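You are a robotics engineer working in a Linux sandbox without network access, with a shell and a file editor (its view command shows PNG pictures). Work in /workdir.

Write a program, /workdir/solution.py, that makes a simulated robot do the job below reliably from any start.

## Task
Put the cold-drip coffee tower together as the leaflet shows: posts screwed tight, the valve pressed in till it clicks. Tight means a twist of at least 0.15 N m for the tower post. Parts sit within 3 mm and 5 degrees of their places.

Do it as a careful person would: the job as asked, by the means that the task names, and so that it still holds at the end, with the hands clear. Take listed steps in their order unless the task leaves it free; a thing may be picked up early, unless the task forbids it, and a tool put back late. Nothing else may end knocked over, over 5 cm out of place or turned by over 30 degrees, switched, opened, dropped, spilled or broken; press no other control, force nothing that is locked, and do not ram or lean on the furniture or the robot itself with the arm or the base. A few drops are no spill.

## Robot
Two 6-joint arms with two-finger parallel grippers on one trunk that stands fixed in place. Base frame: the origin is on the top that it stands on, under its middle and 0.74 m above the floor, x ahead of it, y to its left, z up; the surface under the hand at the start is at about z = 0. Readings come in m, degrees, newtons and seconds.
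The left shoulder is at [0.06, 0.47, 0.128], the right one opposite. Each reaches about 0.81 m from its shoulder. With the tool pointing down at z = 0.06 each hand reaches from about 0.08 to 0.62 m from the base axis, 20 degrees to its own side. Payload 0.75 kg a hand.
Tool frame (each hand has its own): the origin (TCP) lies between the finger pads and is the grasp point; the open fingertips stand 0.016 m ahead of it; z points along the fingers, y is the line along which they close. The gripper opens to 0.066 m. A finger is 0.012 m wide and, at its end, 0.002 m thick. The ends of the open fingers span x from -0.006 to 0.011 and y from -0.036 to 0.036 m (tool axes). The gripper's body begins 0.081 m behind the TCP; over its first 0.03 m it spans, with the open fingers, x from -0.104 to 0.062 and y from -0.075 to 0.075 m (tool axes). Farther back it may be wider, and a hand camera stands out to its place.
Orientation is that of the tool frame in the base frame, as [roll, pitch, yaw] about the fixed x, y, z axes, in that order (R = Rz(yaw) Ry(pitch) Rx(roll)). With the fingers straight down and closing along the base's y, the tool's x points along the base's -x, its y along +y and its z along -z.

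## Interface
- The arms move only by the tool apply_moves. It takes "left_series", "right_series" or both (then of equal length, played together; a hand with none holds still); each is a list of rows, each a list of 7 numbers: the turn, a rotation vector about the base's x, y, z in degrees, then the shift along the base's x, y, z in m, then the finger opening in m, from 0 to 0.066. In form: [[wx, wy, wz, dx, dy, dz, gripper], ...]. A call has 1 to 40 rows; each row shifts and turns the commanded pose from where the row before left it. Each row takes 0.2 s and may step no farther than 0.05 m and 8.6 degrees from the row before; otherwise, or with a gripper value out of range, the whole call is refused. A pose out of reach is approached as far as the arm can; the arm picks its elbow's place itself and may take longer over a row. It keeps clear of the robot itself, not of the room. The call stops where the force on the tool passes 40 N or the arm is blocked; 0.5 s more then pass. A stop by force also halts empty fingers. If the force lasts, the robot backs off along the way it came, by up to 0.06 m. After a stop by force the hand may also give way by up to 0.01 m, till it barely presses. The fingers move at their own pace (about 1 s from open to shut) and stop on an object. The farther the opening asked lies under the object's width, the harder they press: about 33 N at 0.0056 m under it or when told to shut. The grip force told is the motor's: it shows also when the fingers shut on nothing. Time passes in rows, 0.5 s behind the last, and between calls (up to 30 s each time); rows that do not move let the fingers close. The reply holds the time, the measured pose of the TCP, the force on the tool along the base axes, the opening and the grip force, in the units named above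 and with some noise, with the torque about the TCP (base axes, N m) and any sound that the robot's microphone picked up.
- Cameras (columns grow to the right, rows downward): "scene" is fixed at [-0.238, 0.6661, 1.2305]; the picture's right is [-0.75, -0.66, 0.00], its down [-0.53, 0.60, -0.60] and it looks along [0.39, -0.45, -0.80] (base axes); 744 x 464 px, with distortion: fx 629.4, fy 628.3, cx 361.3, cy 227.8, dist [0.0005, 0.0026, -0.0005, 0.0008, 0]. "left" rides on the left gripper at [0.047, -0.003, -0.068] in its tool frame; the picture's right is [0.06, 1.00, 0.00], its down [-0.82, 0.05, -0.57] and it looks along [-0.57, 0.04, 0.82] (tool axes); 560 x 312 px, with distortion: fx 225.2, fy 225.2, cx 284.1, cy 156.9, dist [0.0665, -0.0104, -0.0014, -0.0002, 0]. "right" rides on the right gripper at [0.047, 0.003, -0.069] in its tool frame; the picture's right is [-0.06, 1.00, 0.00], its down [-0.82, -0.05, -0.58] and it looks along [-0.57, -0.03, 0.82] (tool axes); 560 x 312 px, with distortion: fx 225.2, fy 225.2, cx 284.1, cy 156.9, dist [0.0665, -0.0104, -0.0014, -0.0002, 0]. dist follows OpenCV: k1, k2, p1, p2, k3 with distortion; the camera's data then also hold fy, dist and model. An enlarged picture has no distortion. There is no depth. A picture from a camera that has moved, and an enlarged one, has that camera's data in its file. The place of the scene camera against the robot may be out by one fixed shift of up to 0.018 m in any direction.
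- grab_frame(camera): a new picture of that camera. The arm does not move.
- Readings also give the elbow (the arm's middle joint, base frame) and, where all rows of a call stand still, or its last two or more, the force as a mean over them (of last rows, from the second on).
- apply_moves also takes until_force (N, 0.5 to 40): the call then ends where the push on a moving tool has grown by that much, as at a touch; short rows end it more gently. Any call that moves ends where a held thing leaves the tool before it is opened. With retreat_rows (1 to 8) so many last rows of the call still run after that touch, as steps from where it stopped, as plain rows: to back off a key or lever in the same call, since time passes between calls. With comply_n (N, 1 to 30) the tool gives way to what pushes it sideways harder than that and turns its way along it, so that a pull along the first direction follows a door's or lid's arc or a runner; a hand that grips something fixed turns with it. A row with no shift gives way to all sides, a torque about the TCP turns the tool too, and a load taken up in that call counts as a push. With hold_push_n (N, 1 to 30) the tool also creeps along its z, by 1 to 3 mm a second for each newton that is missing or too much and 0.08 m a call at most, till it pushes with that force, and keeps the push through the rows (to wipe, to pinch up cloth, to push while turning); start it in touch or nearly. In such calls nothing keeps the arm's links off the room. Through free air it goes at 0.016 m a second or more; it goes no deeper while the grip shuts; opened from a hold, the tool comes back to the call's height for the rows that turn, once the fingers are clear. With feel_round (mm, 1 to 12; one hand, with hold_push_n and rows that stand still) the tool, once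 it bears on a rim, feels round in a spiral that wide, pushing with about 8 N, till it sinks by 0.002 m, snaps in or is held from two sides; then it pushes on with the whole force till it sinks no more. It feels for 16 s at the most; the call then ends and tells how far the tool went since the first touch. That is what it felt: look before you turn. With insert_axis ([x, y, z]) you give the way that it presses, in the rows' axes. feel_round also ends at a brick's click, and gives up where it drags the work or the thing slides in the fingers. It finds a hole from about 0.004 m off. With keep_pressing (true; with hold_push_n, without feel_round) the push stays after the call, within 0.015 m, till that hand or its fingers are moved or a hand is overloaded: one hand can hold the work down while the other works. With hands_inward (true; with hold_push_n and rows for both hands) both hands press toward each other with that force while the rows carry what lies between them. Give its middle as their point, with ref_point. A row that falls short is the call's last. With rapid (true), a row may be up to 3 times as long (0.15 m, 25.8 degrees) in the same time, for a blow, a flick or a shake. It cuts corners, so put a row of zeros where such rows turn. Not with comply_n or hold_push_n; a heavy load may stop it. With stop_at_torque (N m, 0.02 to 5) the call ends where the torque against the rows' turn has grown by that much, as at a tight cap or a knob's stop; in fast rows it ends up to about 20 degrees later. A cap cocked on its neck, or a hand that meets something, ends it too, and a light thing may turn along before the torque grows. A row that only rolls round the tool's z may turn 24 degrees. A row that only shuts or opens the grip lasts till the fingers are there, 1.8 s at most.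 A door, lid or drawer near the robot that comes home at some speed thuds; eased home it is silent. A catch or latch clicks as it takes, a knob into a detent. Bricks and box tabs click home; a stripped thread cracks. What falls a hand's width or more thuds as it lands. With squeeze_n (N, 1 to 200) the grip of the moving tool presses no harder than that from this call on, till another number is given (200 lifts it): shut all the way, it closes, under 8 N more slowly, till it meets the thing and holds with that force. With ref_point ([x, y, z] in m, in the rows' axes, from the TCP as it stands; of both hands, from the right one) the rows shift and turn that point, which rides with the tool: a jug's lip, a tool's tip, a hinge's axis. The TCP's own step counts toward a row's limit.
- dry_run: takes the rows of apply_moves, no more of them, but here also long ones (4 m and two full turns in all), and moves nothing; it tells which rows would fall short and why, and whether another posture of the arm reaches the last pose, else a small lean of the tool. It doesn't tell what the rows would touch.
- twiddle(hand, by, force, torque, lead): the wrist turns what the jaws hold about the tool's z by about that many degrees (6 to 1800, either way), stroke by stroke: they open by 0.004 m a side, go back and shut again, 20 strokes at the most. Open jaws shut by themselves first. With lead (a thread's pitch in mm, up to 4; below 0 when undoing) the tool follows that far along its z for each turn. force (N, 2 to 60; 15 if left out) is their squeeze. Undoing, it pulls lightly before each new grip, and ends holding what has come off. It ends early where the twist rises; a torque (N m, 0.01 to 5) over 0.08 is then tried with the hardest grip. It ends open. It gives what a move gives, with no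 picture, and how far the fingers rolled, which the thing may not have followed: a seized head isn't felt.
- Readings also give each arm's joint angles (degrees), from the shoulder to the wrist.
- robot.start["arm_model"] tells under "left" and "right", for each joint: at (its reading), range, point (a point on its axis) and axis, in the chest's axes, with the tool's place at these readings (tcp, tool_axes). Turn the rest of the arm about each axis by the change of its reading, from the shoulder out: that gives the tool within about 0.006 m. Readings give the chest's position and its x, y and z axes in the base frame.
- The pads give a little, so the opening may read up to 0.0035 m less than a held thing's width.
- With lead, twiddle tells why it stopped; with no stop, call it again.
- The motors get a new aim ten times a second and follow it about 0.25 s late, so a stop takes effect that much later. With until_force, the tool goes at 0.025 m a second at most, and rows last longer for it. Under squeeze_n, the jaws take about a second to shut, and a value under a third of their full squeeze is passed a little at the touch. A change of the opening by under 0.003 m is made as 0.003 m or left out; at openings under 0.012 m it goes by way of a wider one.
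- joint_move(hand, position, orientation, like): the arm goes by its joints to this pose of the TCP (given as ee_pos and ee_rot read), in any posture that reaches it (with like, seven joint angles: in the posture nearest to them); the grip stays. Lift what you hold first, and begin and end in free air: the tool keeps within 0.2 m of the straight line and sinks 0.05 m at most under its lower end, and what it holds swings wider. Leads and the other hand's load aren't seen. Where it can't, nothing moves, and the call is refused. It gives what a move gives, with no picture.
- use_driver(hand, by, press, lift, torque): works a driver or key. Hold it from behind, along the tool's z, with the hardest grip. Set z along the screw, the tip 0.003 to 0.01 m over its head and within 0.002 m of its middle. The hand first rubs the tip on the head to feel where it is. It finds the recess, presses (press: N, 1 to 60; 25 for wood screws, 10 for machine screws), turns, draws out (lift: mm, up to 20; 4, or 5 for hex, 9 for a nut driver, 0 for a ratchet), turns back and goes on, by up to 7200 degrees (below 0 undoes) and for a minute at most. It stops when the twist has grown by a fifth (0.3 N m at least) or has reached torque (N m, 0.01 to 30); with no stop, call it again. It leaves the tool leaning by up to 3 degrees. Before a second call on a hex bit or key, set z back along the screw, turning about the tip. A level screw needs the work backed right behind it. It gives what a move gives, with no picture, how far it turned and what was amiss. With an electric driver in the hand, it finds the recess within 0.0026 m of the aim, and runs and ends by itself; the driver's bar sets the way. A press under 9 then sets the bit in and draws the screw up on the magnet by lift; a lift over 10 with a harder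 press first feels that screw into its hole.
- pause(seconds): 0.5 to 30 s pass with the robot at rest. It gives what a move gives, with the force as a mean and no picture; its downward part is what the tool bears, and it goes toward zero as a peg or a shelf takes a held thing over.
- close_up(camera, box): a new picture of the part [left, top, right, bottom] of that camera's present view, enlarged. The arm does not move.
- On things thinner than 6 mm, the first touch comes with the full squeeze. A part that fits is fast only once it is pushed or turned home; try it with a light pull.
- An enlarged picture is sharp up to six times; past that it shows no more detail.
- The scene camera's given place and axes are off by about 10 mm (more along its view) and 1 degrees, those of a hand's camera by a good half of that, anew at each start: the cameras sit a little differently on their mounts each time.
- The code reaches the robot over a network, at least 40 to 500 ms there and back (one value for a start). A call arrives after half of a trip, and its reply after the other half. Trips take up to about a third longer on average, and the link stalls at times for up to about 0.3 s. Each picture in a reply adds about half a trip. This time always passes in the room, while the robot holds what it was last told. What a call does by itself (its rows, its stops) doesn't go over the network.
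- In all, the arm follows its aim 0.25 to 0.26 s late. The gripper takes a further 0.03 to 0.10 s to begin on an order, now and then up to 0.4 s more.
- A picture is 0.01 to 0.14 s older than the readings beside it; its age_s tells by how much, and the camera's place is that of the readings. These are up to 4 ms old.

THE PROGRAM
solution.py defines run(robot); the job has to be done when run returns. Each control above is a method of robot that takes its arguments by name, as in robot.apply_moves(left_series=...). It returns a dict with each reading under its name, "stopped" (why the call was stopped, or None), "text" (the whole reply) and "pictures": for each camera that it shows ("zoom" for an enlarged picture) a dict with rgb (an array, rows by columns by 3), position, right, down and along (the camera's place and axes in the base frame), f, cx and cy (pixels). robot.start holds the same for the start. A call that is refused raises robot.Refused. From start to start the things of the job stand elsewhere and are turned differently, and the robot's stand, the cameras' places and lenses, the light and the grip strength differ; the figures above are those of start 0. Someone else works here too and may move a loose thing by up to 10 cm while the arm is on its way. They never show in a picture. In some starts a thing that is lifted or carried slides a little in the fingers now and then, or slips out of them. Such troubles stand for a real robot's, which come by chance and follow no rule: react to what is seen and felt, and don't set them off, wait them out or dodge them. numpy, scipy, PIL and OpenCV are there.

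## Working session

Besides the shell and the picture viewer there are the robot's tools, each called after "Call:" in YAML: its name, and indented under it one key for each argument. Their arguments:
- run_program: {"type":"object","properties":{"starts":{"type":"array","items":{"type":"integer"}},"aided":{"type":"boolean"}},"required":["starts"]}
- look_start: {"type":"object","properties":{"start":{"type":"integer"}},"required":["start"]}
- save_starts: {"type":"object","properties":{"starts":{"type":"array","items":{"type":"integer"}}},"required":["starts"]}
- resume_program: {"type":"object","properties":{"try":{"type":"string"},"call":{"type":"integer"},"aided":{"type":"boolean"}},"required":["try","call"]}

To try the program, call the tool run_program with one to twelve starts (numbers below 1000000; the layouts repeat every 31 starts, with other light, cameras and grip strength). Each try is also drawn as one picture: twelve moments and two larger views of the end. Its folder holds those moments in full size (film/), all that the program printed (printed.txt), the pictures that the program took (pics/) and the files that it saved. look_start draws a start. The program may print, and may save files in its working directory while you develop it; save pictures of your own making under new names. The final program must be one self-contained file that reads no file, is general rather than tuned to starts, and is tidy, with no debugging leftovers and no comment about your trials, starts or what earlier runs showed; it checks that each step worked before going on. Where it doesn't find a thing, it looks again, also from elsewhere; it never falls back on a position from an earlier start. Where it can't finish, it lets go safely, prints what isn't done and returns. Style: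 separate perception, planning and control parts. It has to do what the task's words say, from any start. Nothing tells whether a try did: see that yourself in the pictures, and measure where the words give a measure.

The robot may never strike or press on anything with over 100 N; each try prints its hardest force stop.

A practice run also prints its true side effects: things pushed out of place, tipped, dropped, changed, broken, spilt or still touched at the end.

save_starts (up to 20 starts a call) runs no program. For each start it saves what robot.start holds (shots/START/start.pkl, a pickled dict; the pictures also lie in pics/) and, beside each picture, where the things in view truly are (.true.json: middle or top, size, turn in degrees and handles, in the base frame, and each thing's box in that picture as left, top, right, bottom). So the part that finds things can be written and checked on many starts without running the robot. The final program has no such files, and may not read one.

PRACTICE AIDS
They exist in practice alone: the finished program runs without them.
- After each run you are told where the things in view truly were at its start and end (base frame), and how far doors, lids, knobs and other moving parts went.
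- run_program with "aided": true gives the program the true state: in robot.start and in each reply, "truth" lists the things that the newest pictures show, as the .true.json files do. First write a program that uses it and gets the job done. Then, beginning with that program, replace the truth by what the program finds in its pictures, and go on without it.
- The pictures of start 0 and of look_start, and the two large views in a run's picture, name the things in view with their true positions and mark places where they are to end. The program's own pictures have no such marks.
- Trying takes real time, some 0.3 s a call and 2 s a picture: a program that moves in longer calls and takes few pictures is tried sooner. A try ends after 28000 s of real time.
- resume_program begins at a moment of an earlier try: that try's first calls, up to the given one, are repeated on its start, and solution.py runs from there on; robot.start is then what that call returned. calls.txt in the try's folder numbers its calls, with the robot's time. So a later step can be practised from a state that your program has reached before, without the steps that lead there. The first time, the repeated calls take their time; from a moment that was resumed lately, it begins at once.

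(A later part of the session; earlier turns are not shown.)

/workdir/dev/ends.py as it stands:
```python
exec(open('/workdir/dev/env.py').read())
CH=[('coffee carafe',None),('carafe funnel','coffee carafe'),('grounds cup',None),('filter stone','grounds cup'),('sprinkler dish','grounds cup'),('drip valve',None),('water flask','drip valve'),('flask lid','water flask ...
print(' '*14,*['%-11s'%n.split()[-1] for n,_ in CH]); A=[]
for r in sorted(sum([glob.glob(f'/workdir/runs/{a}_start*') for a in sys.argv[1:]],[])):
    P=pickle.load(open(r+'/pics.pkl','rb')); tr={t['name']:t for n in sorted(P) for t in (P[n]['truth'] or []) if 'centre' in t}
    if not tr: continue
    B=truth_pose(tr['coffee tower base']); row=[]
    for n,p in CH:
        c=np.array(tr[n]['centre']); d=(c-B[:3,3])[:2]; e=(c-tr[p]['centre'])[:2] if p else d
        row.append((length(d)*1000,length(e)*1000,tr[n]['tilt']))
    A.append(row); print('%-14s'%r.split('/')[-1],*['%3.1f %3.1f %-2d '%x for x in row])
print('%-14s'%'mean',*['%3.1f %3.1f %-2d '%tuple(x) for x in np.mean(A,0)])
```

Call:
run_program:
  starts: [65,75,62,63,64,66,67,68,69,70]
  aided: true

```text
start 65: the program ran to its end; ended at 1876 s after 1214 calls; force stops 0; side effects: none; picture: runs/030_start65/film.png
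truly, at the start (base frame, m): coffee tower base middle [0.433, -0.027, 0.073], turned 102.0 degrees; coffee carafe middle [0.453, 0.148, 0.036], turned -1.0 degrees; carafe funnel middle [0.14, 0.106, 0.01], turned -71.0 degrees; dark tower shelf middle [0.284, 0.335, 0.015], turned 96.0 degrees; pale tower shelf middle [0.454, 0.339, 0.018], turned -84.0 degrees; grounds cup middle [0.353, -0.353, 0.037], turned 128.0 degrees; filter stone middle [0.251, -0.07, 0.022], turned -107.0 degrees; sprinkler dish middle [0.476, -0.443, 0.01], turned 0.0 degrees; water flask middle [0.147, -0.304, 0.04], turned -57.0 degrees; flask lid middle [0.579, -0.144, 0.014], turned -157.0 degrees; tower post middle [0.117, -0.059, 0.05], turned -96.0 degrees; tower post middle [0.167, -0.137, 0.05], turned -99.0 degrees; tower post middle [0.248, -0.22, 0.05], turned -54.0 degrees; drip valve middle [0.341, -0.217, 0.02], turned -119.0 degrees; leaflet middle [0.641, 0.314, 0.133], turned -90.0 degrees
truly, at the end (base frame, m): coffee tower base middle [0.435, -0.024, 0.073], turned 102.0 degrees; coffee carafe middle [0.447, -0.022, 0.06], turned -7.0 degrees; dark tower shelf middle [0.424, -0.027, 0.13], turned 101.0 degrees; pale tower shelf middle [0.423, -0.026, 0.228], turned 102.0 degrees; grounds cup middle [0.449, -0.022, 0.155], turned -126.0 degrees; filter stone middle [0.449, -0.022, 0.161], turned -97.0 degrees; water flask middle [0.448, -0.022, 0.279], turned 37.0 degrees; flask lid middle [0.447, -0.021, 0.326], turned -174.0 degrees; tower post middle [0.462, -0.092, 0.186], turned -143.0 degrees; tower post middle [0.433, 0.049, 0.186], turned 2.0 degrees; tower post middle [0.387, -0.034, 0.186], turned -16.0 degrees; drip valve middle [0.448, -0.021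, 0.23], turned 179.0 degrees; leaflet middle [0.641, 0.314, 0.133], turned -90.0 degrees
[285] post: the post doesn't go into its place
[1214] The tower is built.
[1214] real 2111s, in calls 1948s, calls 1214, cwd /workdir/runs/030_start65

start 75: the program ran to its end; ended at 2109 s after 1308 calls; force stops 0; side effects: none; picture: runs/030_start75/film.png
truly, at the start (base frame, m): coffee tower base middle [0.443, 0.052, 0.073], turned -178.0 degrees; coffee carafe middle [0.464, 0.194, 0.036], turned -59.0 degrees; carafe funnel middle [0.35, -0.111, 0.01], turned -62.0 degrees; dark tower shelf middle [0.228, 0.292, 0.018], turned -81.0 degrees; pale tower shelf middle [0.433, 0.415, 0.014], turned 165.0 degrees; grounds cup middle [0.646, -0.302, 0.037], turned -170.0 degrees; filter stone middle [0.284, 0.009, 0.022], turned -155.0 degrees; sprinkler dish middle [0.59, -0.093, 0.01], turned 175.0 degrees; water flask middle [0.232, -0.397, 0.04], turned -36.0 degrees; flask lid middle [0.34, -0.439, 0.014], turned -50.0 degrees; tower post middle [0.151, -0.088, 0.05], turned -52.0 degrees; tower post middle [0.367, -0.236, 0.05], turned -85.0 degrees; tower post middle [0.271, -0.19, 0.05], turned -119.0 degrees; drip valve middle [0.648, -0.202, 0.02], turned 24.0 degrees; leaflet middle [0.654, 0.29, 0.133], turned -90.0 degrees
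truly, at the end (base frame, m): coffee tower base middle [0.441, 0.045, 0.073], turned -170.0 degrees; coffee carafe middle [0.439, 0.059, 0.06], turned 150.0 degrees; carafe funnel middle [0.438, 0.06, 0.099], turned -66.0 degrees; dark tower shelf middle [0.444, 0.033, 0.13], turned -170.0 degrees; pale tower shelf middle [0.444, 0.033, 0.228], turned -170.0 degrees; grounds cup middle [0.44, 0.059, 0.155], turned -61.0 degrees; filter stone middle [0.439, 0.059, 0.161], turned 171.0 degrees; sprinkler dish middle [0.44, 0.058, 0.195], turned -176.0 degrees; water flask middle [0.439, 0.057, 0.279], turned 106.0 degrees; flask lid middle [0.44, 0.056, 0.326], turned -74.0 degrees; tower post middle [0.51, 0.071, 0.186], turned 77.0 degrees; tower post middle [0.368, 0.046, 0.186], turned 37.0 degrees; tower post middle [0.45, -0.002, 0.186], turned -84.0 degrees; drip valve middle [0.439, 0.058, 0.23], turned -4.0 degrees
[468] post: the post doesn't go into its place
[1230] flask: the flask doesn't go into its place
[1308] The tower is built.
[1308] real 2434s, in calls 2265s, calls 1308, cwd /workdir/runs/030_start75

start 62: the program ran to its end; ended at 1422 s after 798 calls; force stops 0; side effects: none; picture: runs/030_start62/film.png
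truly, at the start (base frame, m): coffee tower base middle [0.187, -0.078, 0.073], turned 87.0 degrees; coffee carafe middle [0.338, 0.053, 0.036], turned 118.0 degrees; carafe funnel middle [0.009, 0.15, 0.01], turned -9.0 degrees; dark tower shelf middle [0.23, 0.29, 0.018], turned -90.0 degrees; pale tower shelf middle [0.368, 0.373, 0.015], turned 77.0 degrees; grounds cup middle [0.511, -0.364, 0.037], turned -118.0 degrees; filter stone middle [0.259, -0.37, 0.022], turned -27.0 degrees; sprinkler dish middle [0.423, -0.497, 0.01], turned -168.0 degrees; water flask middle [0.219, -0.476, 0.04], turned -95.0 degrees; flask lid middle [0.509, -0.139, 0.014], turned 76.0 degrees; tower post middle [0.105, -0.206, 0.05], turned -84.0 degrees; tower post middle [0.284, -0.24, 0.05], turned -70.0 degrees; tower post middle [0.164, -0.241, 0.05], turned -111.0 degrees; drip valve middle [0.403, -0.062, 0.02], turned 23.0 degrees; leaflet middle [0.556, 0.289, 0.133], turned -91.0 degrees
truly, at the end (base frame, m): coffee tower base middle [0.184, -0.079, 0.073], turned 86.0 degrees; coffee carafe middle [0.198, -0.08, 0.06], turned -105.0 degrees; carafe funnel middle [0.198, -0.079, 0.099], turned 167.0 degrees; dark tower shelf middle [0.172, -0.077, 0.13], turned 86.0 degrees; pale tower shelf middle [0.172, -0.079, 0.228], turned 86.0 degrees; grounds cup middle [0.197, -0.078, 0.155], turned 43.0 degrees; filter stone middle [0.197, -0.078, 0.161], turned 128.0 degrees; sprinkler dish middle [0.197, -0.079, 0.195], turned 78.0 degrees; water flask middle [0.197, -0.081, 0.279], turned 136.0 degrees; flask lid middle [0.197, -0.08, 0.326], turned 60.0 degrees; tower post middle [0.136, -0.076, 0.186], turned -3.0 degrees; tower post middle [0.203, -0.008,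 0.186], turned 10.0 degrees; tower post middle [0.193, -0.152, 0.186], turned -27.0 degrees; drip valve middle [0.197, -0.08, 0.23], turned -101.0 degrees; leaflet middle [0.556, 0.289, 0.133], turned -91.0 degrees
[798] The tower is built.
[798] real 1594s, in calls 1411s, calls 798, cwd /workdir/runs/030_start62

start 63: the program ran to its end; ended at 1482 s after 829 calls; force stops 0; side effects: none; picture: runs/030_start63/film.png
truly, at the start (base frame, m): coffee tower base middle [0.306, -0.016, 0.073], turned 9.0 degrees; coffee carafe middle [0.458, 0.222, 0.036], turned -108.0 degrees; carafe funnel middle [0.332, 0.155, 0.01], turned 102.0 degrees; dark tower shelf middle [0.18, 0.261, 0.006], turned 110.0 degrees; pale tower shelf middle [0.433, 0.44, 0.017], turned 81.0 degrees; grounds cup middle [0.579, -0.309, 0.037], turned -101.0 degrees; filter stone middle [0.529, 0.044, 0.022], turned 14.0 degrees; sprinkler dish middle [0.318, -0.249, 0.01], turned 133.0 degrees; water flask middle [0.292, -0.395, 0.04], turned 123.0 degrees; flask lid middle [0.639, -0.052, 0.014], turned -160.0 degrees; tower post middle [0.306, -0.175, 0.05], turned -68.0 degrees; tower post middle [0.213, -0.134, 0.05], turned -108.0 degrees; tower post middle [0.153, -0.24, 0.05], turned -76.0 degrees; leaflet middle [0.654, 0.325, 0.133], turned -89.0 degrees
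truly, at the end (base frame, m): coffee tower base middle [0.307, -0.018, 0.073], turned 8.0 degrees; coffee carafe middle [0.309, -0.031, 0.06], turned -87.0 degrees; carafe funnel middle [0.309, -0.031, 0.099], turned 25.0 degrees; dark tower shelf middle [0.305, -0.006, 0.13], turned 8.0 degrees; pale tower shelf middle [0.305, -0.006, 0.228], turned 8.0 degrees; grounds cup middle [0.308, -0.031, 0.155], turned 150.0 degrees; filter stone middle [0.309, -0.032, 0.161], turned -23.0 degrees; sprinkler dish middle [0.308, -0.03, 0.195], turned 38.0 degrees; water flask middle [0.309, -0.03, 0.279], turned -99.0 degrees; flask lid middle [0.309, -0.03, 0.326], turned -79.0 degrees; tower post middle [0.301, 0.03, 0.186], turned 46.0 degrees; tower post middle [0.238, -0.041, 0.186], turned -103.0 degrees; tower post middle [0.38, -0.022, 0.186], turned -20.0 degrees; drip valve middle [0.309, -0.031, 0.23], turned -125.0 degrees
[741] flask: the flask is not where it was
[829] The tower is built.
[829] real 1620s, in calls 1455s, calls 829, cwd /workdir/runs/030_start63

start 64: the program ran to its end; ended at 1092 s after 743 calls; force stops 0; side effects: none; picture: runs/030_start64/film.png
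truly, at the start (base frame, m): coffee tower base middle [0.231, 0.12, 0.073], turned -15.0 degrees; coffee carafe middle [0.423, 0.159, 0.036], turned -18.0 degrees; carafe funnel middle [0.191, -0.125, 0.01], turned 72.0 degrees; dark tower shelf middle [0.25, 0.33, 0.015], turned -48.0 degrees; pale tower shelf middle [0.444, 0.385, 0.016], turned 104.0 degrees; grounds cup middle [0.492, -0.346, 0.037], turned -32.0 degrees; filter stone middle [0.536, -0.028, 0.022], turned 91.0 degrees; sprinkler dish middle [0.169, -0.273, 0.01], turned 37.0 degrees; water flask middle [0.524, -0.197, 0.042], turned -120.0 degrees; flask lid middle [0.383, -0.498, 0.014], turned 111.0 degrees; tower post middle [0.366, -0.228, 0.05], turned -59.0 degrees; tower post middle [0.252, -0.214, 0.05], turned -53.0 degrees; tower post middle [0.309, -0.379, 0.05], turned -109.0 degrees; drip valve middle [0.39, 0.033, 0.02], turned 139.0 degrees; leaflet middle [0.64, 0.338, 0.133], turned -90.0 degrees
truly, at the end (base frame, m): coffee tower base middle [0.232, 0.123, 0.073], turned -14.0 degrees; coffee carafe middle [0.229, 0.109, 0.06], turned -95.0 degrees; carafe funnel middle [0.229, 0.11, 0.099], turned 157.0 degrees; dark tower shelf middle [0.234, 0.134, 0.13], turned -14.0 degrees; pale tower shelf middle [0.235, 0.134, 0.228], turned -14.0 degrees; grounds cup middle [0.229, 0.11, 0.155], turned -5.0 degrees; filter stone middle [0.23, 0.111, 0.161], turned 102.0 degrees; sprinkler dish middle [0.229, 0.11, 0.195], turned 129.0 degrees; water flask middle [0.23, 0.11, 0.279], turned -56.0 degrees; flask lid middle [0.23, 0.109, 0.326], turned -43.0 degrees; tower post middle [0.159, 0.127, 0.186], turned -142.0 degrees; tower post middle [0.244, 0.17, 0.186], turned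 -70.0 degrees; tower post middle [0.298, 0.092, 0.186], turned -69.0 degrees; drip valve middle [0.229, 0.11, 0.23], turned -46.0 degrees; leaflet middle [0.64, 0.338, 0.133], turned -90.0 degrees
[743] The tower is built.
[743] real 1235s, in calls 1060s, calls 743, cwd /workdir/runs/030_start64

start 66: the program ran to its end; ended at 1117 s after 738 calls; force stops 0; side effects: none; picture: runs/030_start66/film.png
truly, at the start (base frame, m): coffee tower base middle [0.322, 0.084, 0.073], turned -85.0 degrees; coffee carafe middle [0.123, 0.08, 0.036], turned 162.0 degrees; carafe funnel middle [0.126, 0.264, 0.01], turned -168.0 degrees; dark tower shelf middle [0.244, 0.329, 0.016], turned 84.0 degrees; pale tower shelf middle [0.376, 0.393, 0.018], turned -89.0 degrees; grounds cup middle [0.45, 0.076, 0.037], turned 176.0 degrees; filter stone middle [0.187, -0.202, 0.022], turned -49.0 degrees; sprinkler dish middle [0.24, -0.414, 0.01], turned -82.0 degrees; water flask middle [0.162, -0.05, 0.04], turned -112.0 degrees; flask lid middle [0.395, -0.377, 0.014], turned 139.0 degrees; tower post middle [0.331, -0.052, 0.05], turned -128.0 degrees; tower post middle [0.255, -0.099, 0.05], turned -127.0 degrees; tower post middle [0.123, -0.261, 0.05], turned -111.0 degrees; drip valve middle [0.497, -0.004, 0.02], turned -131.0 degrees; leaflet middle [0.604, 0.34, 0.133], turned -90.0 degrees
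truly, at the end (base frame, m): coffee tower base middle [0.321, 0.086, 0.073], turned -86.0 degrees; coffee carafe middle [0.307, 0.084, 0.06], turned -44.0 degrees; carafe funnel middle [0.307, 0.085, 0.099], turned 114.0 degrees; dark tower shelf middle [0.332, 0.087, 0.13], turned -86.0 degrees; pale tower shelf middle [0.333, 0.087, 0.228], turned -86.0 degrees; grounds cup middle [0.306, 0.085, 0.155], turned 110.0 degrees; filter stone middle [0.306, 0.085, 0.161], turned -1.0 degrees; sprinkler dish middle [0.307, 0.085, 0.195], turned 92.0 degrees; water flask middle [0.307, 0.084, 0.279], turned 129.0 degrees; flask lid middle [0.307, 0.083, 0.326], turned -131.0 degrees; tower post middle [0.302, 0.157, 0.186], turned 156.0 degrees; tower post middle [0.312, 0.013, 0.186], turned -173.0 degrees; tower post middle [0.369, 0.089, 0.186], turned -106.0 degrees; drip valve middle [0.308, 0.085, 0.23], turned -155.0 degrees; leaflet middle [0.604, 0.34, 0.133], turned -90.0 degrees
[738] The tower is built.
[738] real 1263s, in calls 1102s, calls 738, cwd /workdir/runs/030_start66

start 67: the program ran to its end; ended at 1372 s after 765 calls; force stops 0; side effects: none; picture: runs/030_start67/film.png
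truly, at the start (base frame, m): coffee tower base middle [0.19, -0.032, 0.073], turned 99.0 degrees; coffee carafe middle [0.458, 0.058, 0.036], turned 143.0 degrees; carafe funnel middle [0.381, 0.182, 0.01], turned -166.0 degrees; dark tower shelf middle [0.119, 0.232, 0.006], turned 141.0 degrees; pale tower shelf middle [0.448, 0.348, 0.018], turned -108.0 degrees; grounds cup middle [0.464, -0.051, 0.037], turned 62.0 degrees; filter stone middle [0.534, -0.421, 0.022], turned 89.0 degrees; sprinkler dish middle [0.318, -0.183, 0.01], turned 5.0 degrees; water flask middle [0.523, -0.159, 0.042], turned -28.0 degrees; flask lid middle [0.18, -0.29, 0.014], turned -94.0 degrees; tower post middle [0.325, -0.079, 0.05], turned -66.0 degrees; tower post middle [0.218, -0.168, 0.05], turned -104.0 degrees; tower post middle [0.363, -0.317, 0.05], turned -116.0 degrees; drip valve middle [0.405, -0.191, 0.015], turned -100.0 degrees; leaflet middle [0.655, 0.327, 0.133], turned -90.0 degrees
truly, at the end (base frame, m): coffee tower base middle [0.188, -0.033, 0.073], turned 99.0 degrees; coffee carafe middle [0.201, -0.032, 0.06], turned 34.0 degrees; carafe funnel middle [0.201, -0.032, 0.099], turned -129.0 degrees; dark tower shelf middle [0.175, -0.036, 0.13], turned 99.0 degrees; pale tower shelf middle [0.176, -0.035, 0.228], turned 99.0 degrees; grounds cup middle [0.201, -0.032, 0.155], turned -177.0 degrees; filter stone middle [0.201, -0.031, 0.161], turned 115.0 degrees; sprinkler dish middle [0.201, -0.032, 0.195], turned -65.0 degrees; water flask middle [0.201, -0.032, 0.279], turned -19.0 degrees; flask lid middle [0.201, -0.032, 0.326], turned 43.0 degrees; tower post middle [0.19, 0.04, 0.186], turned 29.0 degrees; tower post middle [0.212, -0.102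, 0.186], turned -12.0 degrees; tower post middle [0.14, -0.041, 0.186], turned -27.0 degrees; drip valve middle [0.201, -0.032, 0.23], turned 136.0 degrees; leaflet middle [0.655, 0.327, 0.133], turned -90.0 degrees
[765] The tower is built.
[765] real 1481s, in calls 1289s, calls 765, cwd /workdir/runs/030_start67

start 68: the program ran to its end; ended at 1188 s after 754 calls; force stops 0; side effects: none; picture: runs/030_start68/film.png
truly, at the start (base frame, m): coffee tower base middle [0.329, 0.038, 0.073], turned -91.0 degrees; coffee carafe middle [0.465, 0.171, 0.036], turned -22.0 degrees; carafe funnel middle [0.443, 0.281, 0.01], turned -81.0 degrees; dark tower shelf middle [0.249, 0.239, 0.006], turned -171.0 degrees; pale tower shelf middle [0.435, 0.48, 0.014], turned -116.0 degrees; grounds cup middle [0.533, 0.023, 0.037], turned -176.0 degrees; filter stone middle [0.17, -0.016, 0.022], turned 86.0 degrees; sprinkler dish middle [0.574, -0.206, 0.01], turned 10.0 degrees; water flask middle [0.383, -0.15, 0.04], turned -139.0 degrees; flask lid middle [0.539, -0.312, 0.014], turned -139.0 degrees; tower post middle [0.282, -0.149, 0.05], turned -117.0 degrees; tower post middle [0.124, -0.12, 0.05], turned -101.0 degrees; tower post middle [0.274, -0.223, 0.05], turned -115.0 degrees; drip valve middle [0.438, -0.413, 0.02], turned 27.0 degrees; leaflet middle [0.651, 0.341, 0.133], turned -90.0 degrees
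truly, at the end (base frame, m): coffee tower base middle [0.331, 0.038, 0.073], turned -93.0 degrees; coffee carafe middle [0.319, 0.039, 0.06], turned 49.0 degrees; carafe funnel middle [0.319, 0.038, 0.099], turned -88.0 degrees; dark tower shelf middle [0.343, 0.037, 0.13], turned -93.0 degrees; pale tower shelf middle [0.343, 0.038, 0.228], turned -93.0 degrees; grounds cup middle [0.318, 0.039, 0.155], turned -105.0 degrees; filter stone middle [0.317, 0.039, 0.161], turned -138.0 degrees; sprinkler dish middle [0.318, 0.039, 0.195], turned 140.0 degrees; water flask middle [0.318, 0.039, 0.279], turned -171.0 degrees; flask lid middle [0.318, 0.039, 0.326], turned 143.0 degrees; tower post middle [0.321, 0.111, 0.186], turned 152.0 degrees; tower post middle [0.38, 0.036, 0.186], turned -88.0 degrees; tower post middle [0.315, -0.033, 0.186], turned -38.0 degrees; drip valve middle [0.318, 0.039, 0.23], turned 122.0 degrees
[754] The tower is built.
[754] real 1307s, in calls 1150s, calls 754, cwd /workdir/runs/030_start68

start 69: the program ran to its end; ended at 1562 s after 819 calls; force stops 0; side effects: none; picture: runs/030_start69/film.png
truly, at the start (base frame, m): coffee tower base middle [0.164, 0.115, 0.073], turned 95.0 degrees; coffee carafe middle [0.325, 0.089, 0.036], turned 48.0 degrees; carafe funnel middle [0.429, 0.218, 0.01], turned -42.0 degrees; dark tower shelf middle [0.208, 0.338, 0.018], turned 93.0 degrees; pale tower shelf middle [0.384, 0.428, 0.018], turned -73.0 degrees; grounds cup middle [0.079, -0.072, 0.037], turned -70.0 degrees; filter stone middle [0.314, -0.094, 0.022], turned 169.0 degrees; sprinkler dish middle [0.266, -0.247, 0.01], turned -81.0 degrees; water flask middle [0.456, -0.023, 0.04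], turned -24.0 degrees; flask lid middle [0.491, -0.335, 0.014], turned 94.0 degrees; tower post middle [0.24, -0.141, 0.05], turned -55.0 degrees; tower post middle [0.154, -0.183, 0.05], turned -58.0 degrees; tower post middle [0.303, -0.318, 0.05], turned -125.0 degrees; drip valve middle [0.23, -0.04, 0.02], turned -16.0 degrees; leaflet middle [0.606, 0.336, 0.133], turned -90.0 degrees
truly, at the end (base frame, m): coffee tower base middle [0.162, 0.117, 0.073], turned 95.0 degrees; coffee carafe middle [0.176, 0.117, 0.06], turned -66.0 degrees; carafe funnel middle [0.175, 0.118, 0.099], turned -76.0 degrees; dark tower shelf middle [0.15, 0.116, 0.13], turned 95.0 degrees; pale tower shelf middle [0.15, 0.116, 0.228], turned 95.0 degrees; grounds cup middle [0.175, 0.117, 0.155], turned -15.0 degrees; filter stone middle [0.176, 0.118, 0.161], turned 56.0 degrees; sprinkler dish middle [0.175, 0.118, 0.195], turned 97.0 degrees; water flask middle [0.176, 0.118, 0.279], turned 38.0 degrees; flask lid middle [0.176, 0.118, 0.326], turned 75.0 degrees; tower post middle [0.114, 0.113, 0.186], turned 35.0 degrees; tower post middle [0.181, 0.046, 0.186], turned -82.0 degrees; tower post middle [0.17, 0.19, 0.186], turned -36.0 degrees; drip valve middle [0.175, 0.118, 0.23], turned 167.0 degrees; leaflet middle [0.606, 0.336, 0.133], turned -90.0 degrees
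[40] carafe: the carafe is not where it was
[819] The tower is built.
[819] real 1627s, in calls 1453s, calls 819, cwd /workdir/runs/030_start69

start 70: the program ran to its end; ended at 1335 s after 734 calls; force stops 0; side effects: none; picture: runs/030_start70/film.png
truly, at the start (base frame, m): coffee tower base middle [0.316, -0.045, 0.073], turned -101.0 degrees; coffee carafe middle [0.306, 0.176, 0.036], turned -122.0 degrees; carafe funnel middle [0.149, 0.001, 0.01], turned -101.0 degrees; dark tower shelf middle [0.246, 0.425, 0.013], turned 27.0 degrees; pale tower shelf middle [0.42, 0.34, 0.018], turned -90.0 degrees; grounds cup middle [0.063, -0.092, 0.037], turned -111.0 degrees; filter stone middle [0.668, -0.129, 0.022], turned -121.0 degrees; sprinkler dish middle [0.343, -0.446, 0.01], turned -98.0 degrees; water flask middle [0.524, -0.032, 0.04], turned 2.0 degrees; flask lid middle [0.475, -0.481, 0.014], turned 56.0 degrees; tower post middle [0.151, -0.091, 0.05], turned -65.0 degrees; tower post middle [0.201, -0.133, 0.05], turned -65.0 degrees; tower post middle [0.215, -0.347, 0.05], turned -67.0 degrees; drip valve middle [0.587, -0.355, 0.02], turned -96.0 degrees; leaflet middle [0.605, 0.247, 0.133], turned -88.0 degrees
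truly, at the end (base frame, m): coffee tower base middle [0.319, -0.046, 0.073], turned -104.0 degrees; coffee carafe middle [0.306, -0.043, 0.06], turned -157.0 degrees; carafe funnel middle [0.306, -0.044, 0.099], turned -139.0 degrees; dark tower shelf middle [0.331, -0.049, 0.13], turned -104.0 degrees; pale tower shelf middle [0.33, -0.049, 0.228], turned -104.0 degrees; grounds cup middle [0.306, -0.043, 0.155], turned -70.0 degrees; filter stone middle [0.306, -0.043, 0.161], turned -176.0 degrees; sprinkler dish middle [0.307, -0.043, 0.195], turned 133.0 degrees; water flask middle [0.306, -0.042, 0.279], turned -30.0 degrees; flask lid middle [0.307, -0.042, 0.326], turned 90.0 degrees; tower post middle [0.323, 0.027, 0.186], turned 12.0 degrees; tower post middle [0.366, -0.058, 0.186], turned -63.0 degrees; tower post middle [0.289, -0.113, 0.186], turned 180.0 degrees; drip valve middle [0.306, -0.043, 0.23], turned -62.0 degrees; leaflet middle [0.605, 0.247, 0.133], turned -88.0 degrees
[734] The tower is built.
[734] real 1417s, in calls 1264s, calls 734, cwd /workdir/runs/030_start70
```

```bash
cd /workdir && python3 dev/ends.py 030 && python3 dev/t12.py 030 | tail -14 && for r in runs/030_*; do echo $r $(grep -c "takes False" $r/log.txt); done; awk -F'[][ ]' '$2>=140 && $2<=290' runs/030_start65/log.txt | grep -E "take |in hand|takes|lowered|LOOKED|look on|VERIFY|errand|PRINT|MOVED" | cut -c1-170 | head -70
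```

```text
               carafe      funnel      cup         stone       dish        valve       flask       lid        
030_start62    0.5 0.5 0   1.1 1.0 0   2.0 2.0 0   2.0 0.0 0   1.1 1.0 0   0.5 0.5 0   1.2 1.0 0   0.5 1.0 0  
030_start63    0.4 0.4 0   0.4 0.0 0   1.0 1.0 0   0.6 1.4 0   1.6 1.0 0   0.4 0.4 0   1.4 1.0 0   1.4 0.0 0  
030_start64    0.9 0.9 0   0.3 1.0 0   0.3 0.3 0   1.7 1.4 0   0.3 0.0 0   0.3 0.3 0   1.3 1.0 0   1.6 1.0 0  
030_start65    1.5 1.5 0   1.5 0.0 0   1.1 1.1 0   1.1 0.0 0   0.3 1.4 0   0.3 0.3 0   0.8 1.0 0   1.2 1.4 0  
030_start66    1.2 1.2 0   0.5 1.0 0   1.5 1.5 0   1.5 0.0 0   0.5 1.0 0   0.5 0.5 0   1.2 1.4 0   2.1 1.0 0  
030_start67    1.2 1.2 0   1.2 0.0 0   1.2 1.2 0   0.4 1.0 0   1.2 0.0 0   1.2 1.2 0   1.2 0.0 0   1.2 0.0 0  
030_start68    1.5 1.5 0   1.6 1.0 0   0.6 0.6 0   0.6 1.0 0   0.6 0.0 0   0.6 0.6 0   0.6 0.0 0   0.6 0.0 0  
030_start69    1.3 1.3 0   0.5 1.4 0   1.3 1.3 0   0.6 1.4 0   0.5 1.0 0   0.5 0.5 0   0.6 1.0 0   0.6 0.0 0  
030_start70    0.3 0.3 0   1.3 1.0 0   0.3 0.3 0   0.3 0.0 0   1.1 1.0 0   0.3 0.3 0   0.7 1.0 0   1.3 1.0 0  
030_start75    0.8 0.8 0   1.8 1.4 0   1.5 1.5 0   0.8 1.0 0   1.4 1.0 0   0.5 0.5 0   1.3 1.0 0   2.7 1.4 0  
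mean           1.0 1.0 0   1.0 0.8 0   1.1 1.1 0   1.0 0.7 0   0.8 0.7 0   0.5 0.5 0   1.0 0.8 0   1.3 0.7 0  
runs/030_start62 8
runs/030_start63 0
runs/030_start64 0
runs/030_start65 9
runs/030_start66 0
runs/030_start67 1
runs/030_start68 0
runs/030_start69 1
runs/030_start70 0
runs/030_start75 21
[141 236s 277]    takes True [0.1 0.7 0.7] [-0.2 -0.3 -0. ] drop 0
[141 236s 277]   errand 1.1 left -20 direct
[142 243s 281]   take left dark shelf 8 (26, 0) lean -20 yaw 0
[154 259s 294]   in hand [0.7 0.3 0.2] [0.1 0.2 0.1]
[156 264s 300]   in hand [0.5 0.3 0.3] [ 0.1  0.3 -0. ]
[158 266s 302]   in hand [0.5 0.3 0.3] [ 0.   0.2 -0.1]
[171 279s 317]   lowered to 0.8
[172 279s 318]   in hand [0.4 0.3 0.2] [ 0.2 -0.2 -0.1]
[172 279s 318]    takes True [ 0.2 -0.3  0.7] [ 0.  -0.2  0.1] drop 0.0
[176 282s 322]    takes True [ 0.7 -0.3  0.8] [ 0.2 -0.5  0.3] drop 0
[176 282s 323]   errand 2.2 right 40 direct
[176 282s 324]   errand 0.7 left 20 direct
[176 282s 325]   errand 0.7 left 20 direct
[176 282s 325]   take left post 74 (0, 0) lean 20 yaw 255
[187 302s 339]   in hand [ 0.7  0.3 -0.7] [-0.6 -0.3  0.2]
[189 307s 345]   in hand [ 0.6  0.3 -0.5] [-0.6 -0.2  0.2]
[191 309s 347]   in hand [ 0.6  0.4 -0.5] [-0.6 -0.1  0.2]
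[201 319s 361]   lowered to 5.5
[202 319s 361]   in hand [-0.   0.3 -0.1] [-0.3  4.   0.1]
[202 319s 361]    takes False [ 0.5 -0.4  5.5] [1.  2.5 0. ] drop 0.0
[205 322s 365]   in hand [-0.1  0.3  0.2] [-0.3  4.1  0.1]
[206 322s 366]   look on err[2.6 1.7 0.7] tilt 0.1/0
[209 331s 375]   LOOKED ON err[1.8 1.6 0.9] tilt 0.4/1 support err[2.5 1.5 0. ] tilt 0.1/0
[215 338s 383]   lowered to 5.1
[216 338s 384]   in hand [-1.2  0.3  0.9] [ 0.   7.9 -0. ]
[216 338s 384]    takes False [ 0.4 -1.9  4.9] [0.9 2.5 0. ] drop 0.0
[219 340s 387]   in hand [-1.4  0.3  1.3] [-0.   8.2  0. ]
[226 347s 395]   lowered to 4.5
[227 347s 396]   in hand [-1.3  0.2  0.6] [ 0.2 11.9 -0.1]
[227 347s 396]    takes False [1.8 0.3 5.2] [0.7 1.9 0. ] drop 0.0
[230 349s 400]   in hand [-1.1  0.2  0.4] [ 0.1 11.8 -0. ]
[236 355s 407]   lowered to 5.1
[237 355s 407]   in hand [-0.9  0.2  0.1] [-0.1 13.1  0. ]
[237 355s 407]    takes False [1.1 1.7 5.3] [ 0.2 -0.2  0. ] drop 0.0
[240 357s 410]   in hand [-1.   0.2  0.2] [-0.  13.6  0. ]
[241 357s 411]   look on err[3.1 1.9 0.2] tilt 0.5/0
[244 366s 420]   LOOKED ON err[3.1 1.4 0.8] tilt 0.1/0 support err[2.5 1.5 0. ] tilt 0.1/0
[250 372s 427]   lowered to 5.3
[251 372s 428]   in hand [-1.8  0.3  0.9] [-0.1 15.5  0.1]
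[251 372s 428]    takes False [-2.  -1.9  5.2] [0.9 1.5 0. ] drop 0.0
[254 374s 431]   in hand [-1.2  0.2  0.4] [-0.2 14.2  0.1]
[259 378s 436]   lowered to 5.3
[260 378s 437]   in hand [-1.5  0.2  0.3] [-0.2 16.2  0.1]
[260 378s 437]    takes False [1.7 3.  5.5] [0.9 1.2 0. ] drop 0.0
[263 381s 440]   in hand [-2.   0.2  1. ] [-0.2 16.4  0.1]
[268 385s 445]   lowered to 5.1
[269 385s 446]   in hand [-1.8  0.2  0.8] [-0.4 17.6  0.2]
[269 385s 446]    takes False [-4.8 -0.4  5.2] [0.3 0.5 0. ] drop 0.0
[272 387s 449]   in hand [-1.6  0.2  0.4] [-0.4 17.4  0.1]
[273 387s 450]   look on err[ 2.7  1.  -0.6] tilt 0.3/1
[276 396s 459]   LOOKED ON err[2.5 1.5 0.8] tilt 1.1/1 support err[2.8 1.1 0. ] tilt 0.1/0
[283 404s 467]   lowered to 5.3
[284 404s 467]   in hand [-1.7  0.2  0.3] [-0.5 19.   0.2]
[284 404s 467]    takes False [ 2.6 -3.8  5.4] [0.7 1.1 0. ] drop 0.0
[285 405s 469] PRINT post: the post doesn't go into its place
```

```bash
cd /workdir && awk -F'[][ ]' '$2>=188 && $2<=217' runs/030_start65/log.txt | cut -c1-200; echo ...; awk -F'[][ ]' '$2>=285 && $2<=320' runs/030_start65/log.txt | grep -vE "glide  " | cut -c1-170 | head -40
```

```text
[188 307s 344]       travel left [-50.1  31.4  42.8   3.6  86.7 -16.6] err [ 0.9 -0.7  1.6]
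[189 307s 345]    shot left f326 0.2s post:Y 0.74/0.89/0, base:? 0.91/0.05, dark s:Y 0.90/0.47/2, sprink:Y 0.69/0.31/1 | err[1.5 2.1 0.6] tilt 0.1/0
[189 307s 345]   in hand [ 0.6  0.3 -0.5] [-0.6 -0.2  0.2]
[190 309s 346]       glide  [0.2 0.3 0.3] [-0.  -0.1 -0.2] F [9.5, -10.2, 3.9] T [0.06, 0.13, 0.0] z 235.6
[191 309s 347]    shot left f326 0.2s post:Y 0.71/0.89/0, base:? 0.91/0.04, dark s:Y 0.80/0.46/3, funnel:? 0.83/0.09, sprink:? 0.73/0.18 | err[2.3 1.8 1.3] tilt 0.1/0
[191 309s 347]   in hand [ 0.6  0.4 -0.5] [-0.6 -0.1  0.2]
[192 309s 348]    shot scene f2494 0.2s base:Y 0.83/0.53/17, dark s:Y 0.77/0.72/4, funnel:? 0.92/0.07, lid:? 0.83/0.22, carafe:? 0.94/0.07 | err[2.2 1.9 1.3] tilt 0.1/0
[192 309s 348]    verify True  err[ 2.5  1.4 -0.1] tilt 0.1/0
[192 309s 348]    verify True  err[ 2.5  1.4 -0.1] tilt 0.1/0
[193 310s 349]       glide  [-1.2  0.2  0.2] [-0.   0.1  0.2] F [9.1, -9.2, 4.9] T [0.1, 0.16, -0.03] z 230.6
[194 311s 350]       glide  [-0.6 -0.1 -2.3] [-0.  -0.1  0.1] F [2.1, -4.3, 3.4] T [0.11, 0.11, 0.01] z 228.1
[195 312s 352]       glide  [-1.   0.1  1.1] [-0.1  0.1  0. ] F [-6.9, 8.6, -4.2] T [-0.04, -0.14, 0.02] z 231.4
[196 313s 353]       glide  [-0.1 -0.6  1.3] [-0.3 -0.1  0. ] F [0.0, -1.0, 2.0] T [0.11, 0.15, 0.0] z 231.6
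[197 314s 354]       glide  [-0.   0.1 -0.3] [-0.   0.1  0.2] F [-6.7, 7.8, -5.3] T [-0.12, -0.1, -0.03] z 230.1
[198 315s 355]       glide touch [1.1 0.1 3.1] [ 0.  -0.2  0.1] F [4.4, -4.6, 0.7] T [0.01, 0.06, -0.03] z 230.2
[199 316s 356]       glide touch [ 0.4 -0.2  4.3] [-0.2 -0.3 -0.2] F [6.9, -8.6, 5.6] T [0.19, 0.05, 0.02] z 228.4
[200 318s 359]       glide touch [-0.  -0.1  7.3] [-0.4 -0.4 -0.1] F [5.8, -8.2, 6.0] T [0.19, 0.15, 0.02] z 228.4
[201 319s 361]       glide touch [ 2.9 -1.   9.7] [-1.  -1.1  0. ] F [6.5, -5.4, 13.9] T [0.19, 0.17, 0.0] z 227.8
[201 319s 361]   lowered to 5.5
[202 319s 361]    shot left f326 0.2s post:Y 0.72/0.83/2, base:? 0.82/0.03, dark s:Y 0.82/0.44/4, funnel:? 0.81/0.10, sprink:? 0.79/0.24 | err[2.1 2.4 0.4] tilt 2.6/2
[202 319s 361]   in hand [-0.   0.3 -0.1] [-0.3  4.   0.1]
[202 319s 361]    takes False [ 0.5 -0.4  5.5] [1.  2.5 0. ] drop 0.0
[203 320s 363]       glide  [-0.  -0.9  0.4] [-0.1  0.1 -0. ] F [-6.5, 8.2, -4.0] T [-0.02, -0.1, 0.01] z 231.6
[204 322s 364]       glide  [0.6 1.1 0.1] [-0.1 -0.  -0. ] F [5.7, -7.0, 2.5] T [0.09, 0.12, 0.01] z 235.2
[205 322s 364]    shot left f310 0.2s post:Y 0.75/0.83/1, base:? 0.93/0.04, dark s:Y 0.82/0.47/0, sprink:Y 0.83/0.60/1 | err[2.6 1.7 0.8] tilt 0.1/0
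[205 322s 365]   in hand [-0.1  0.3  0.2] [-0.3  4.1  0.1]
[206 322s 366]    shot scene f2494 0.2s base:Y 0.84/0.52/10, dark s:Y 0.78/0.67/1, funnel:? 0.95/0.07, lid:? 0.83/0.22, carafe:? 0.94/0.05 | err[2.6 1.7 0.7] tilt 0.1/0
[206 322s 366]   look on err[2.6 1.7 0.7] tilt 0.1/0
[207 327s 370]       travel right [ 53.8  -0.4 102.3   0.6  31.9   0.9] err [-0.   2.9 -2.2]
[208 327s 370]    shot right f398 0.1s post:Y 0.94/0.70/11, dark s:Y 0.91/0.48/3, pale s:Y 0.99/0.99/1 | err[2.5 1.5 0. ] tilt 0.1/0
[209 331s 375]       travel right [-15. -20. 135.   0.  35.   0.] err [-0.9 -1.  -1.3]
[209 331s 375]   LOOKED ON err[1.8 1.6 0.9] tilt 0.4/1 support err[2.5 1.5 0. ] tilt 0.1/0
[209 331s 375]    verify True  err[2.5 1.5 0. ] tilt 0.1/0
[210 332s 376]       glide  [0.3 0.1 2.3] [ 0.  -0.2  0. ] F [0.8, -0.2, 2.1] T [0.11, 0.15, 0.0] z 232.8
[211 333s 377]       glide touch [ 0.7 -0.4  1.6] [-0.  -0.3 -0. ] F [4.1, -5.1, 3.3] T [0.15, 0.08, 0.02] z 231.4
[212 334s 378]       glide touch [ 0.2 -1.3  1.3] [-0.2 -0.2 -0.1] F [5.7, -9.7, 4.7] T [0.15, 0.09, 0.03] z 228.0
[213 335s 379]       glide touch [ 0.  -1.1  4.3] [-0.5 -0.4 -0.1] F [6.2, -7.3, 5.5] T [0.2, 0.16, -0.03] z 228.0
[214 336s 381]       glide touch [ 1.3 -1.7  7. ] [-1.  -0.7  0.1] F [0.0, 0.7, 3.9] T [-0.24, -0.15, 0.01] z 227.7
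[215 338s 383]       glide touch [ 2.3 -2.2  9.7] [-1.  -1.1 -0. ] F [3.3, -5.9, 14.1] T [0.12, 0.16, 0.0] z 227.5
[215 338s 383]   lowered to 5.1
[216 338s 384]    shot left f311 0.2s post:Y 0.74/0.82/2, base:? 0.89/0.04, dark s:Y 0.85/0.45/2, sprink:Y 0.88/0.62/1 | err[ 3.   1.  -0.1] tilt 2.5/1
[216 338s 384]   in hand [-1.2  0.3  0.9] [ 0.   7.9 -0. ]
[216 338s 384]    takes False [ 0.4 -1.9  4.9] [0.9 2.5 0. ] drop 0.0
[217 339s 385]       glide  [ 0.7 -0.4 -2. ] [0.2 0.1 0.1] F [-2.3, 2.7, -0.5] T [0.09, 0.13, 0.07] z 229.5
...
[285 405s 469] PRINT post: the post doesn't go into its place
[285 405s 469] STATE recover
[286 406s 470]       grip 0 -> 20.400000000000002 32.0
[291 408s 475]    shot scene f1155 0.8s base:Y 0.86/0.49/3, dark s:Y 0.87/0.62/3, pale s:Y 0.90/0.73/0, post:Y 0.94/1.00/2, post:Y 0.96/1.00/4, filter:Y 0.91/1.00/3, valv
[291 408s 475]    verify True  err[2.8 1.5 0. ] tilt 0.0/0
[292 412s 478]       travel left [-59.6  24.4  61.2  31.6  73.3 -60.7] err [-2.  -0.1 -1.8]
[293 412s 479]    shot left f304 0.1s post:Y 0.86/0.63/0 | err[2.5 1.7 1.2] tilt 0.7/0
[293 412s 479]   in hand [-1.5  0.2  0. ] [-0.3 19.3  0.1]
[295 413s 481]    shot left f304 0.1s post:Y 0.85/0.63/0 | err[3.  2.  0.7] tilt 0.3/1
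[295 413s 481]   in hand [-1.3  0.2 -0.1] [-0.3 19.4  0.1]
[296 413s 482]    shot scene f2505 0.1s base:Y 0.79/0.29/4, dark s:Y 0.77/0.41/3, carafe:? 0.95/0.05 | err[3.  2.  0.7] tilt 0.3/1
[296 413s 482]    verify True  err[ 2.8  1.2 -0. ] tilt 0.1/0
[296 413s 482]    verify True  err[ 2.8  1.2 -0. ] tilt 0.1/0
[300 417s 485]       glide touch [-0.2 -0.5  0.6] [-0.   0.1 -0.1] F [4.8, -8.1, 2.2] T [0.11, 0.09, 0.1] z 226.4
[301 418s 487]       glide touch [-0.2 -0.1  2.7] [-0.3  0.1  0.1] F [3.4, -9.9, 3.6] T [0.08, 0.17, 0.11] z 225.5
[302 419s 488]       glide touch [ 1.2 -0.5  5.2] [-0.2 -0.8 -0.3] F [0.1, -1.2, 10.7] T [0.22, 0.2, 0.08] z 225.1
[302 419s 488]   lowered to 4.9
[303 419s 489]    shot left f303 0.1s post:Y 0.87/0.62/1 | err[3.4 1.9 0.9] tilt 1.1/0
[303 419s 489]   in hand [-1.9  0.2  0.4] [-0.5 21.5  0.2]
[303 419s 489]    takes False [ 0.5 -0.4  4.9] [0.1 1.2 0. ] drop 0.0
[306 421s 492]    shot left f303 0.1s post:Y 0.84/0.62/0 | err[3.6 2.  1.2] tilt 1.0/2
[306 421s 492]   in hand [-1.6  0.2 -0. ] [-0.3 20.8  0.1]
[307 421s 493]    shot scene f2477 0.1s base:Y 0.81/0.26/0, dark s:Y 0.79/0.42/5, lid:? 0.86/0.21, carafe:? 0.96/0.05 | err[3.6 2.1 1.2] tilt 1.0/2
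[307 421s 493]   look on err[3.6 2.1 1.2] tilt 1.0/2
[308 426s 497]       travel right [ 36.1   7.9  91.3  41.   50.7 -59.8] err [ 0.5  1.4 -3.8]
[309 426s 497]    shot right f398 0.1s post:Y 0.92/0.79/11, dark s:Y 0.93/0.36/3, pale s:Y 1.00/0.78/1 | err[3.  1.2 0.1] tilt 0.0/0
[310 430s 501]       travel right [-15. -20. 135.   0.  35.   0.] err [0.6 1.5 3.1]
[310 430s 501]   LOOKED ON err[2.2 2.1 1.2] tilt 1.5/2 support err[3.  1.2 0.1] tilt 0.0/0
[310 430s 501]    verify True  err[3.  1.2 0.1] tilt 0.0/0
[316 436s 506]       glide touch [ 0.5 -0.1  0.9] [-0.2 -0.1 -0. ] F [-1.5, -0.1, 4.1] T [0.06, 0.15, 0.02] z 225.4
[317 436s 508]       glide touch [ 0.8 -0.4  3.7] [-0.1 -0.5 -0.1] F [-0.4, -1.1, 7.6] T [0.2, 0.24, 0.09] z 225.2
[318 438s 511]       glide touch [1.2 0.6 2.1] [ 0.  -0.3  0.1] F [-2.6, -2.3, 11.4] T [0.15, 0.26, 0.15] z 220.6
[318 438s 511]   lowered to 0.7
[319 438s 511]    shot left f303 0.1s post:Y 0.86/0.62/0, dark s:? 0.93/0.19 | err[3.1 2.1 0.8] tilt 0.8/0
[319 438s 511]   in hand [-1.7  0.2 -0.2] [-0.3 21.5  0.1]
[319 438s 511]    takes True [0.7 0.6 0.7] [ 0.1  0.8 -0. ] drop 0.0
[320 440s 515]       swing -30 twist 0.022 base [(0.433, -0.026, 102.0)] F [3.9, -6.3, -0.3] off [ 0.6  0.2 73.3]
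```

```bash
cd /workdir && for r in 030_start75 030_start62 030_start67 030_start69; do echo == $r; grep -E "STATE step|takes False|lowered to|PRINT|LOOKED" runs/$r/log.txt | awk '/STATE/{s=$0; next} /lowered/{l=$0; next} {if(s!=""){print s; s=""}; print}' | cut -c1-120 | sed 's/^\[\([0-9]*\) [^]]*\]/\1/'; done; for r in runs/02[6-9]_*; do grep -E "STATE step|takes False" $r/log.txt | awk -v r=$r '/STATE/{if(n)printf "%s %s:%d; ", substr(r,6),s,n; s=$7; n=0; next}{n++} END{if(n)printf "%s %s:%d; ",substr(r,6),s,n}'; done
```

```text
== 030_start75
91 STATE step 2 dark shelf
116    takes False [-0.6 -0.1 22.5] [ 0.2 -0.3  0.3] drop 0.0
123   LOOKED ON err[-1.8 -2.   0.3] tilt 0.3/0 support err[-0.9 -3.6  0.1] tilt 0.1/0
130    takes False [ 0.2 -0.  22.4] [ 0.  -0.4  0.1] drop 0.0
140    takes False [ 2.6 -1.  22.7] [ 0.2 -0.6  0.2] drop 0.0
369 STATE step 5 post
397    takes False [0.1 0.2 5.8] [ 1.5  1.  -0. ] drop 0.0
404   LOOKED ON err[-3.4 -2.   0.6] tilt 1.1/1 support err[-1.2 -3.9 -0. ] tilt 0.0/0
407    takes False [ 0.4 -0.7  5.6] [ 0.7  1.1 -0. ] drop 0.0
414    takes False [ 2.  -0.4  5.5] [ 0.2  0.4 -0. ] drop 0.0
423    takes False [-0.3  0.8  4.8] [ 0.5  0.9 -0. ] drop 0.0
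430   LOOKED ON err[-2.6 -2.5  1. ] tilt 1.1/1 support err[-1.3 -3.8  0.1] tilt 0.0/0
434    takes False [-0.3 -2.4  5.6] [ 1.1  1.2 -0. ] drop 0.0
443    takes False [2.1 1.9 5.3] [0.3 0.2 0. ] drop 0.0
455    takes False [-3.1 -1.4  5.5] [ 0.8  1.1 -0. ] drop 0.0
462   LOOKED ON err[-2.2 -2.5  1.4] tilt 1.7/2 support err[-1.3 -3.8  0.1] tilt 0.0/0
467    takes False [ 3.  -4.5  5.4] [ 0.2  0.7 -0. ] drop 0.0
468 PRINT post: the post doesn't go into its place
661 STATE step 4 post
689    takes False [ 0.6 -0.3  4.9] [-2.3  1.2  0. ] drop 0.0
697   LOOKED ON err[-2.1 -1.5  0.1] tilt 1.2/2 support err[-1.3 -2.6  0.1] tilt 0.1/0
1121 STATE step 11 flask
1148    takes False [ 1.  -0.9 13.6] [-1.5  0.5 -0. ] drop 0.0
1156   LOOKED ON err[0.6 5.4 3.1] tilt 0.6/1 support err[-1.6 -2.8  0.3] tilt 0.1/0
1161    takes False [-0.9  1.9 13.8] [0.9 0.5 0. ] drop 0.0
1170    takes False [ 1.7  1.9 14.3] [0.9 0.  0. ] drop 0.0
1182    takes False [-1.8  1.5 14.4] [-0.5  0.7 -0. ] drop 0.0
1189   LOOKED ON err[0.4 7.3 3.5] tilt 0.9/1 support err[-1.8 -2.7  0.3] tilt 0.1/0
1195    takes False [-1.1  0.6 14.7] [1.1 0.2 0. ] drop 0.0
1209    takes False [ 1.9  2.9 14.7] [-0.4  0.3 -0. ] drop 0.0
1217    takes False [-2.6  1.9 14.8] [ 1.7 -0.1  0. ] drop 0.0
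1224   LOOKED ON err[0.4 6.6 2.5] tilt 0.6/2 support err[-1.7 -2.7  0.3] tilt 0.1/0
1229    takes False [ 1.6 -3.2 14.7] [ 0. -0.  0.] drop 0.0
1230 PRINT flask: the flask doesn't go into its place
1250    takes False [-0.5  5.4  1.8] [2.8 0.3 0. ] drop 0.0
1257   LOOKED ON err[-3.2 -1.6  2.2] tilt 2.5/3 support err[-1.5 -2.7  0.4] tilt 0.1/0
1274 STATE step 12 lid
1308 PRINT The tower is built.
1308 PRINT real 2434s, in calls 2265s, calls 1308, cwd /workdir/runs/030_start75
== 030_start62
129 STATE step 4 post
152    takes False [-1.   0.8  3.9] [-1.   0.3  0. ] drop 0.0
159   LOOKED ON err[ 3.   1.3 -0.7] tilt 0.4/0 support err[2.9 2.1 0. ] tilt 0.1/0
165    takes False [-0.8  0.5  4.4] [0.6 0.8 0. ] drop 0.0
177    takes False [1.3 0.6 4.6] [ 0.4  1.1 -0. ] drop 0.0
189    takes False [-1.   2.7  4.8] [ 0.8 -0.  -0. ] drop 0.0
196   LOOKED ON err[ 2.8  1.2 -0.8] tilt 0.1/0 support err[2.9 2.  0. ] tilt 0.1/0
389 STATE step 3 post
414    takes False [-1.8 -1.1  5.4] [-1.8  0.5  0. ] drop 0.0
421   LOOKED ON err[ 4.3  1.1 -0.2] tilt 1.0/1 support err[ 3.6  2.5 -0.1] tilt 0.0/0
428    takes False [-0.2  0.6  4.4] [0.  0.2 0. ] drop 0.0
439    takes False [2.3 0.9 4.4] [-0.1  0.7  0. ] drop 0.0
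450    takes False [-1.   1.4  4.4] [-0.7  0.5  0. ] drop 0.0
457   LOOKED ON err[3.9 0.8 0. ] tilt 1.0/1 support err[ 3.7  2.1 -0.1] tilt 0.0/0
763 STATE step 12 lid
798 PRINT The tower is built.
798 PRINT real 1594s, in calls 1411s, calls 798, cwd /workdir/runs/030_start62
== 030_start67
590 STATE step 9 pale shelf
616    takes False [ 0.5 -0.2 13.4] [0.2 0.2 0. ] drop 0.0
623   LOOKED ON err[ 9.1 -0.2  1.4] tilt 1.0/1 support err[ 8.4 -0.7 -0.1] tilt 0.0/0
728 STATE step 12 lid
765 PRINT The tower is built.
765 PRINT real 1481s, in calls 1289s, calls 765, cwd /workdir/runs/030_start67
== 030_start69
33 STATE step 0 carafe
40 PRINT carafe: the carafe is not where it was
370 STATE step 4 post
433    takes False [-0.3  1.2  4.1] [0.5 0.1 0. ] drop 0.0
441   LOOKED ON err[-1.5  2.  -0.6] tilt 0.8/1 support err[-2.2  2.8 -0.1] tilt 0.0/0
683 STATE step 10 valve
709   LOOKED ON err[-1.9  2.2  0.6] tilt 1.0/1 support err[-1.2  1.3 -0.1] tilt 0.1/0
779 STATE step 12 lid
819 PRINT The tower is built.
819 PRINT real 1627s, in calls 1453s, calls 819, cwd /workdir/runs/030_start69
026_start13 post:1; 026_start14 post:2; 026_start14 flask:1; 026_start19 funnel:3; 026_start3 post:1; 026_start3 filter:2; 026_start3 sprinkler:1; 026_start3 flask:1; 027_start3 carafe:1; 027_start33 cup:16; 027_start33 flask:2; 027_start36 post:1; 027_start39 post:1; 028_start42 post:1; 028_start42 post:1; 028_start44 post:1; 028_start46 post:1; 028_start46 pale:1; 028_start47 dark:1; 028_start48 post:3; 028_start50 post:5; 028_start50 filter:1; 029_start34 filter:1; 029_start43 post:1; 029_start45 pale:1; 
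```

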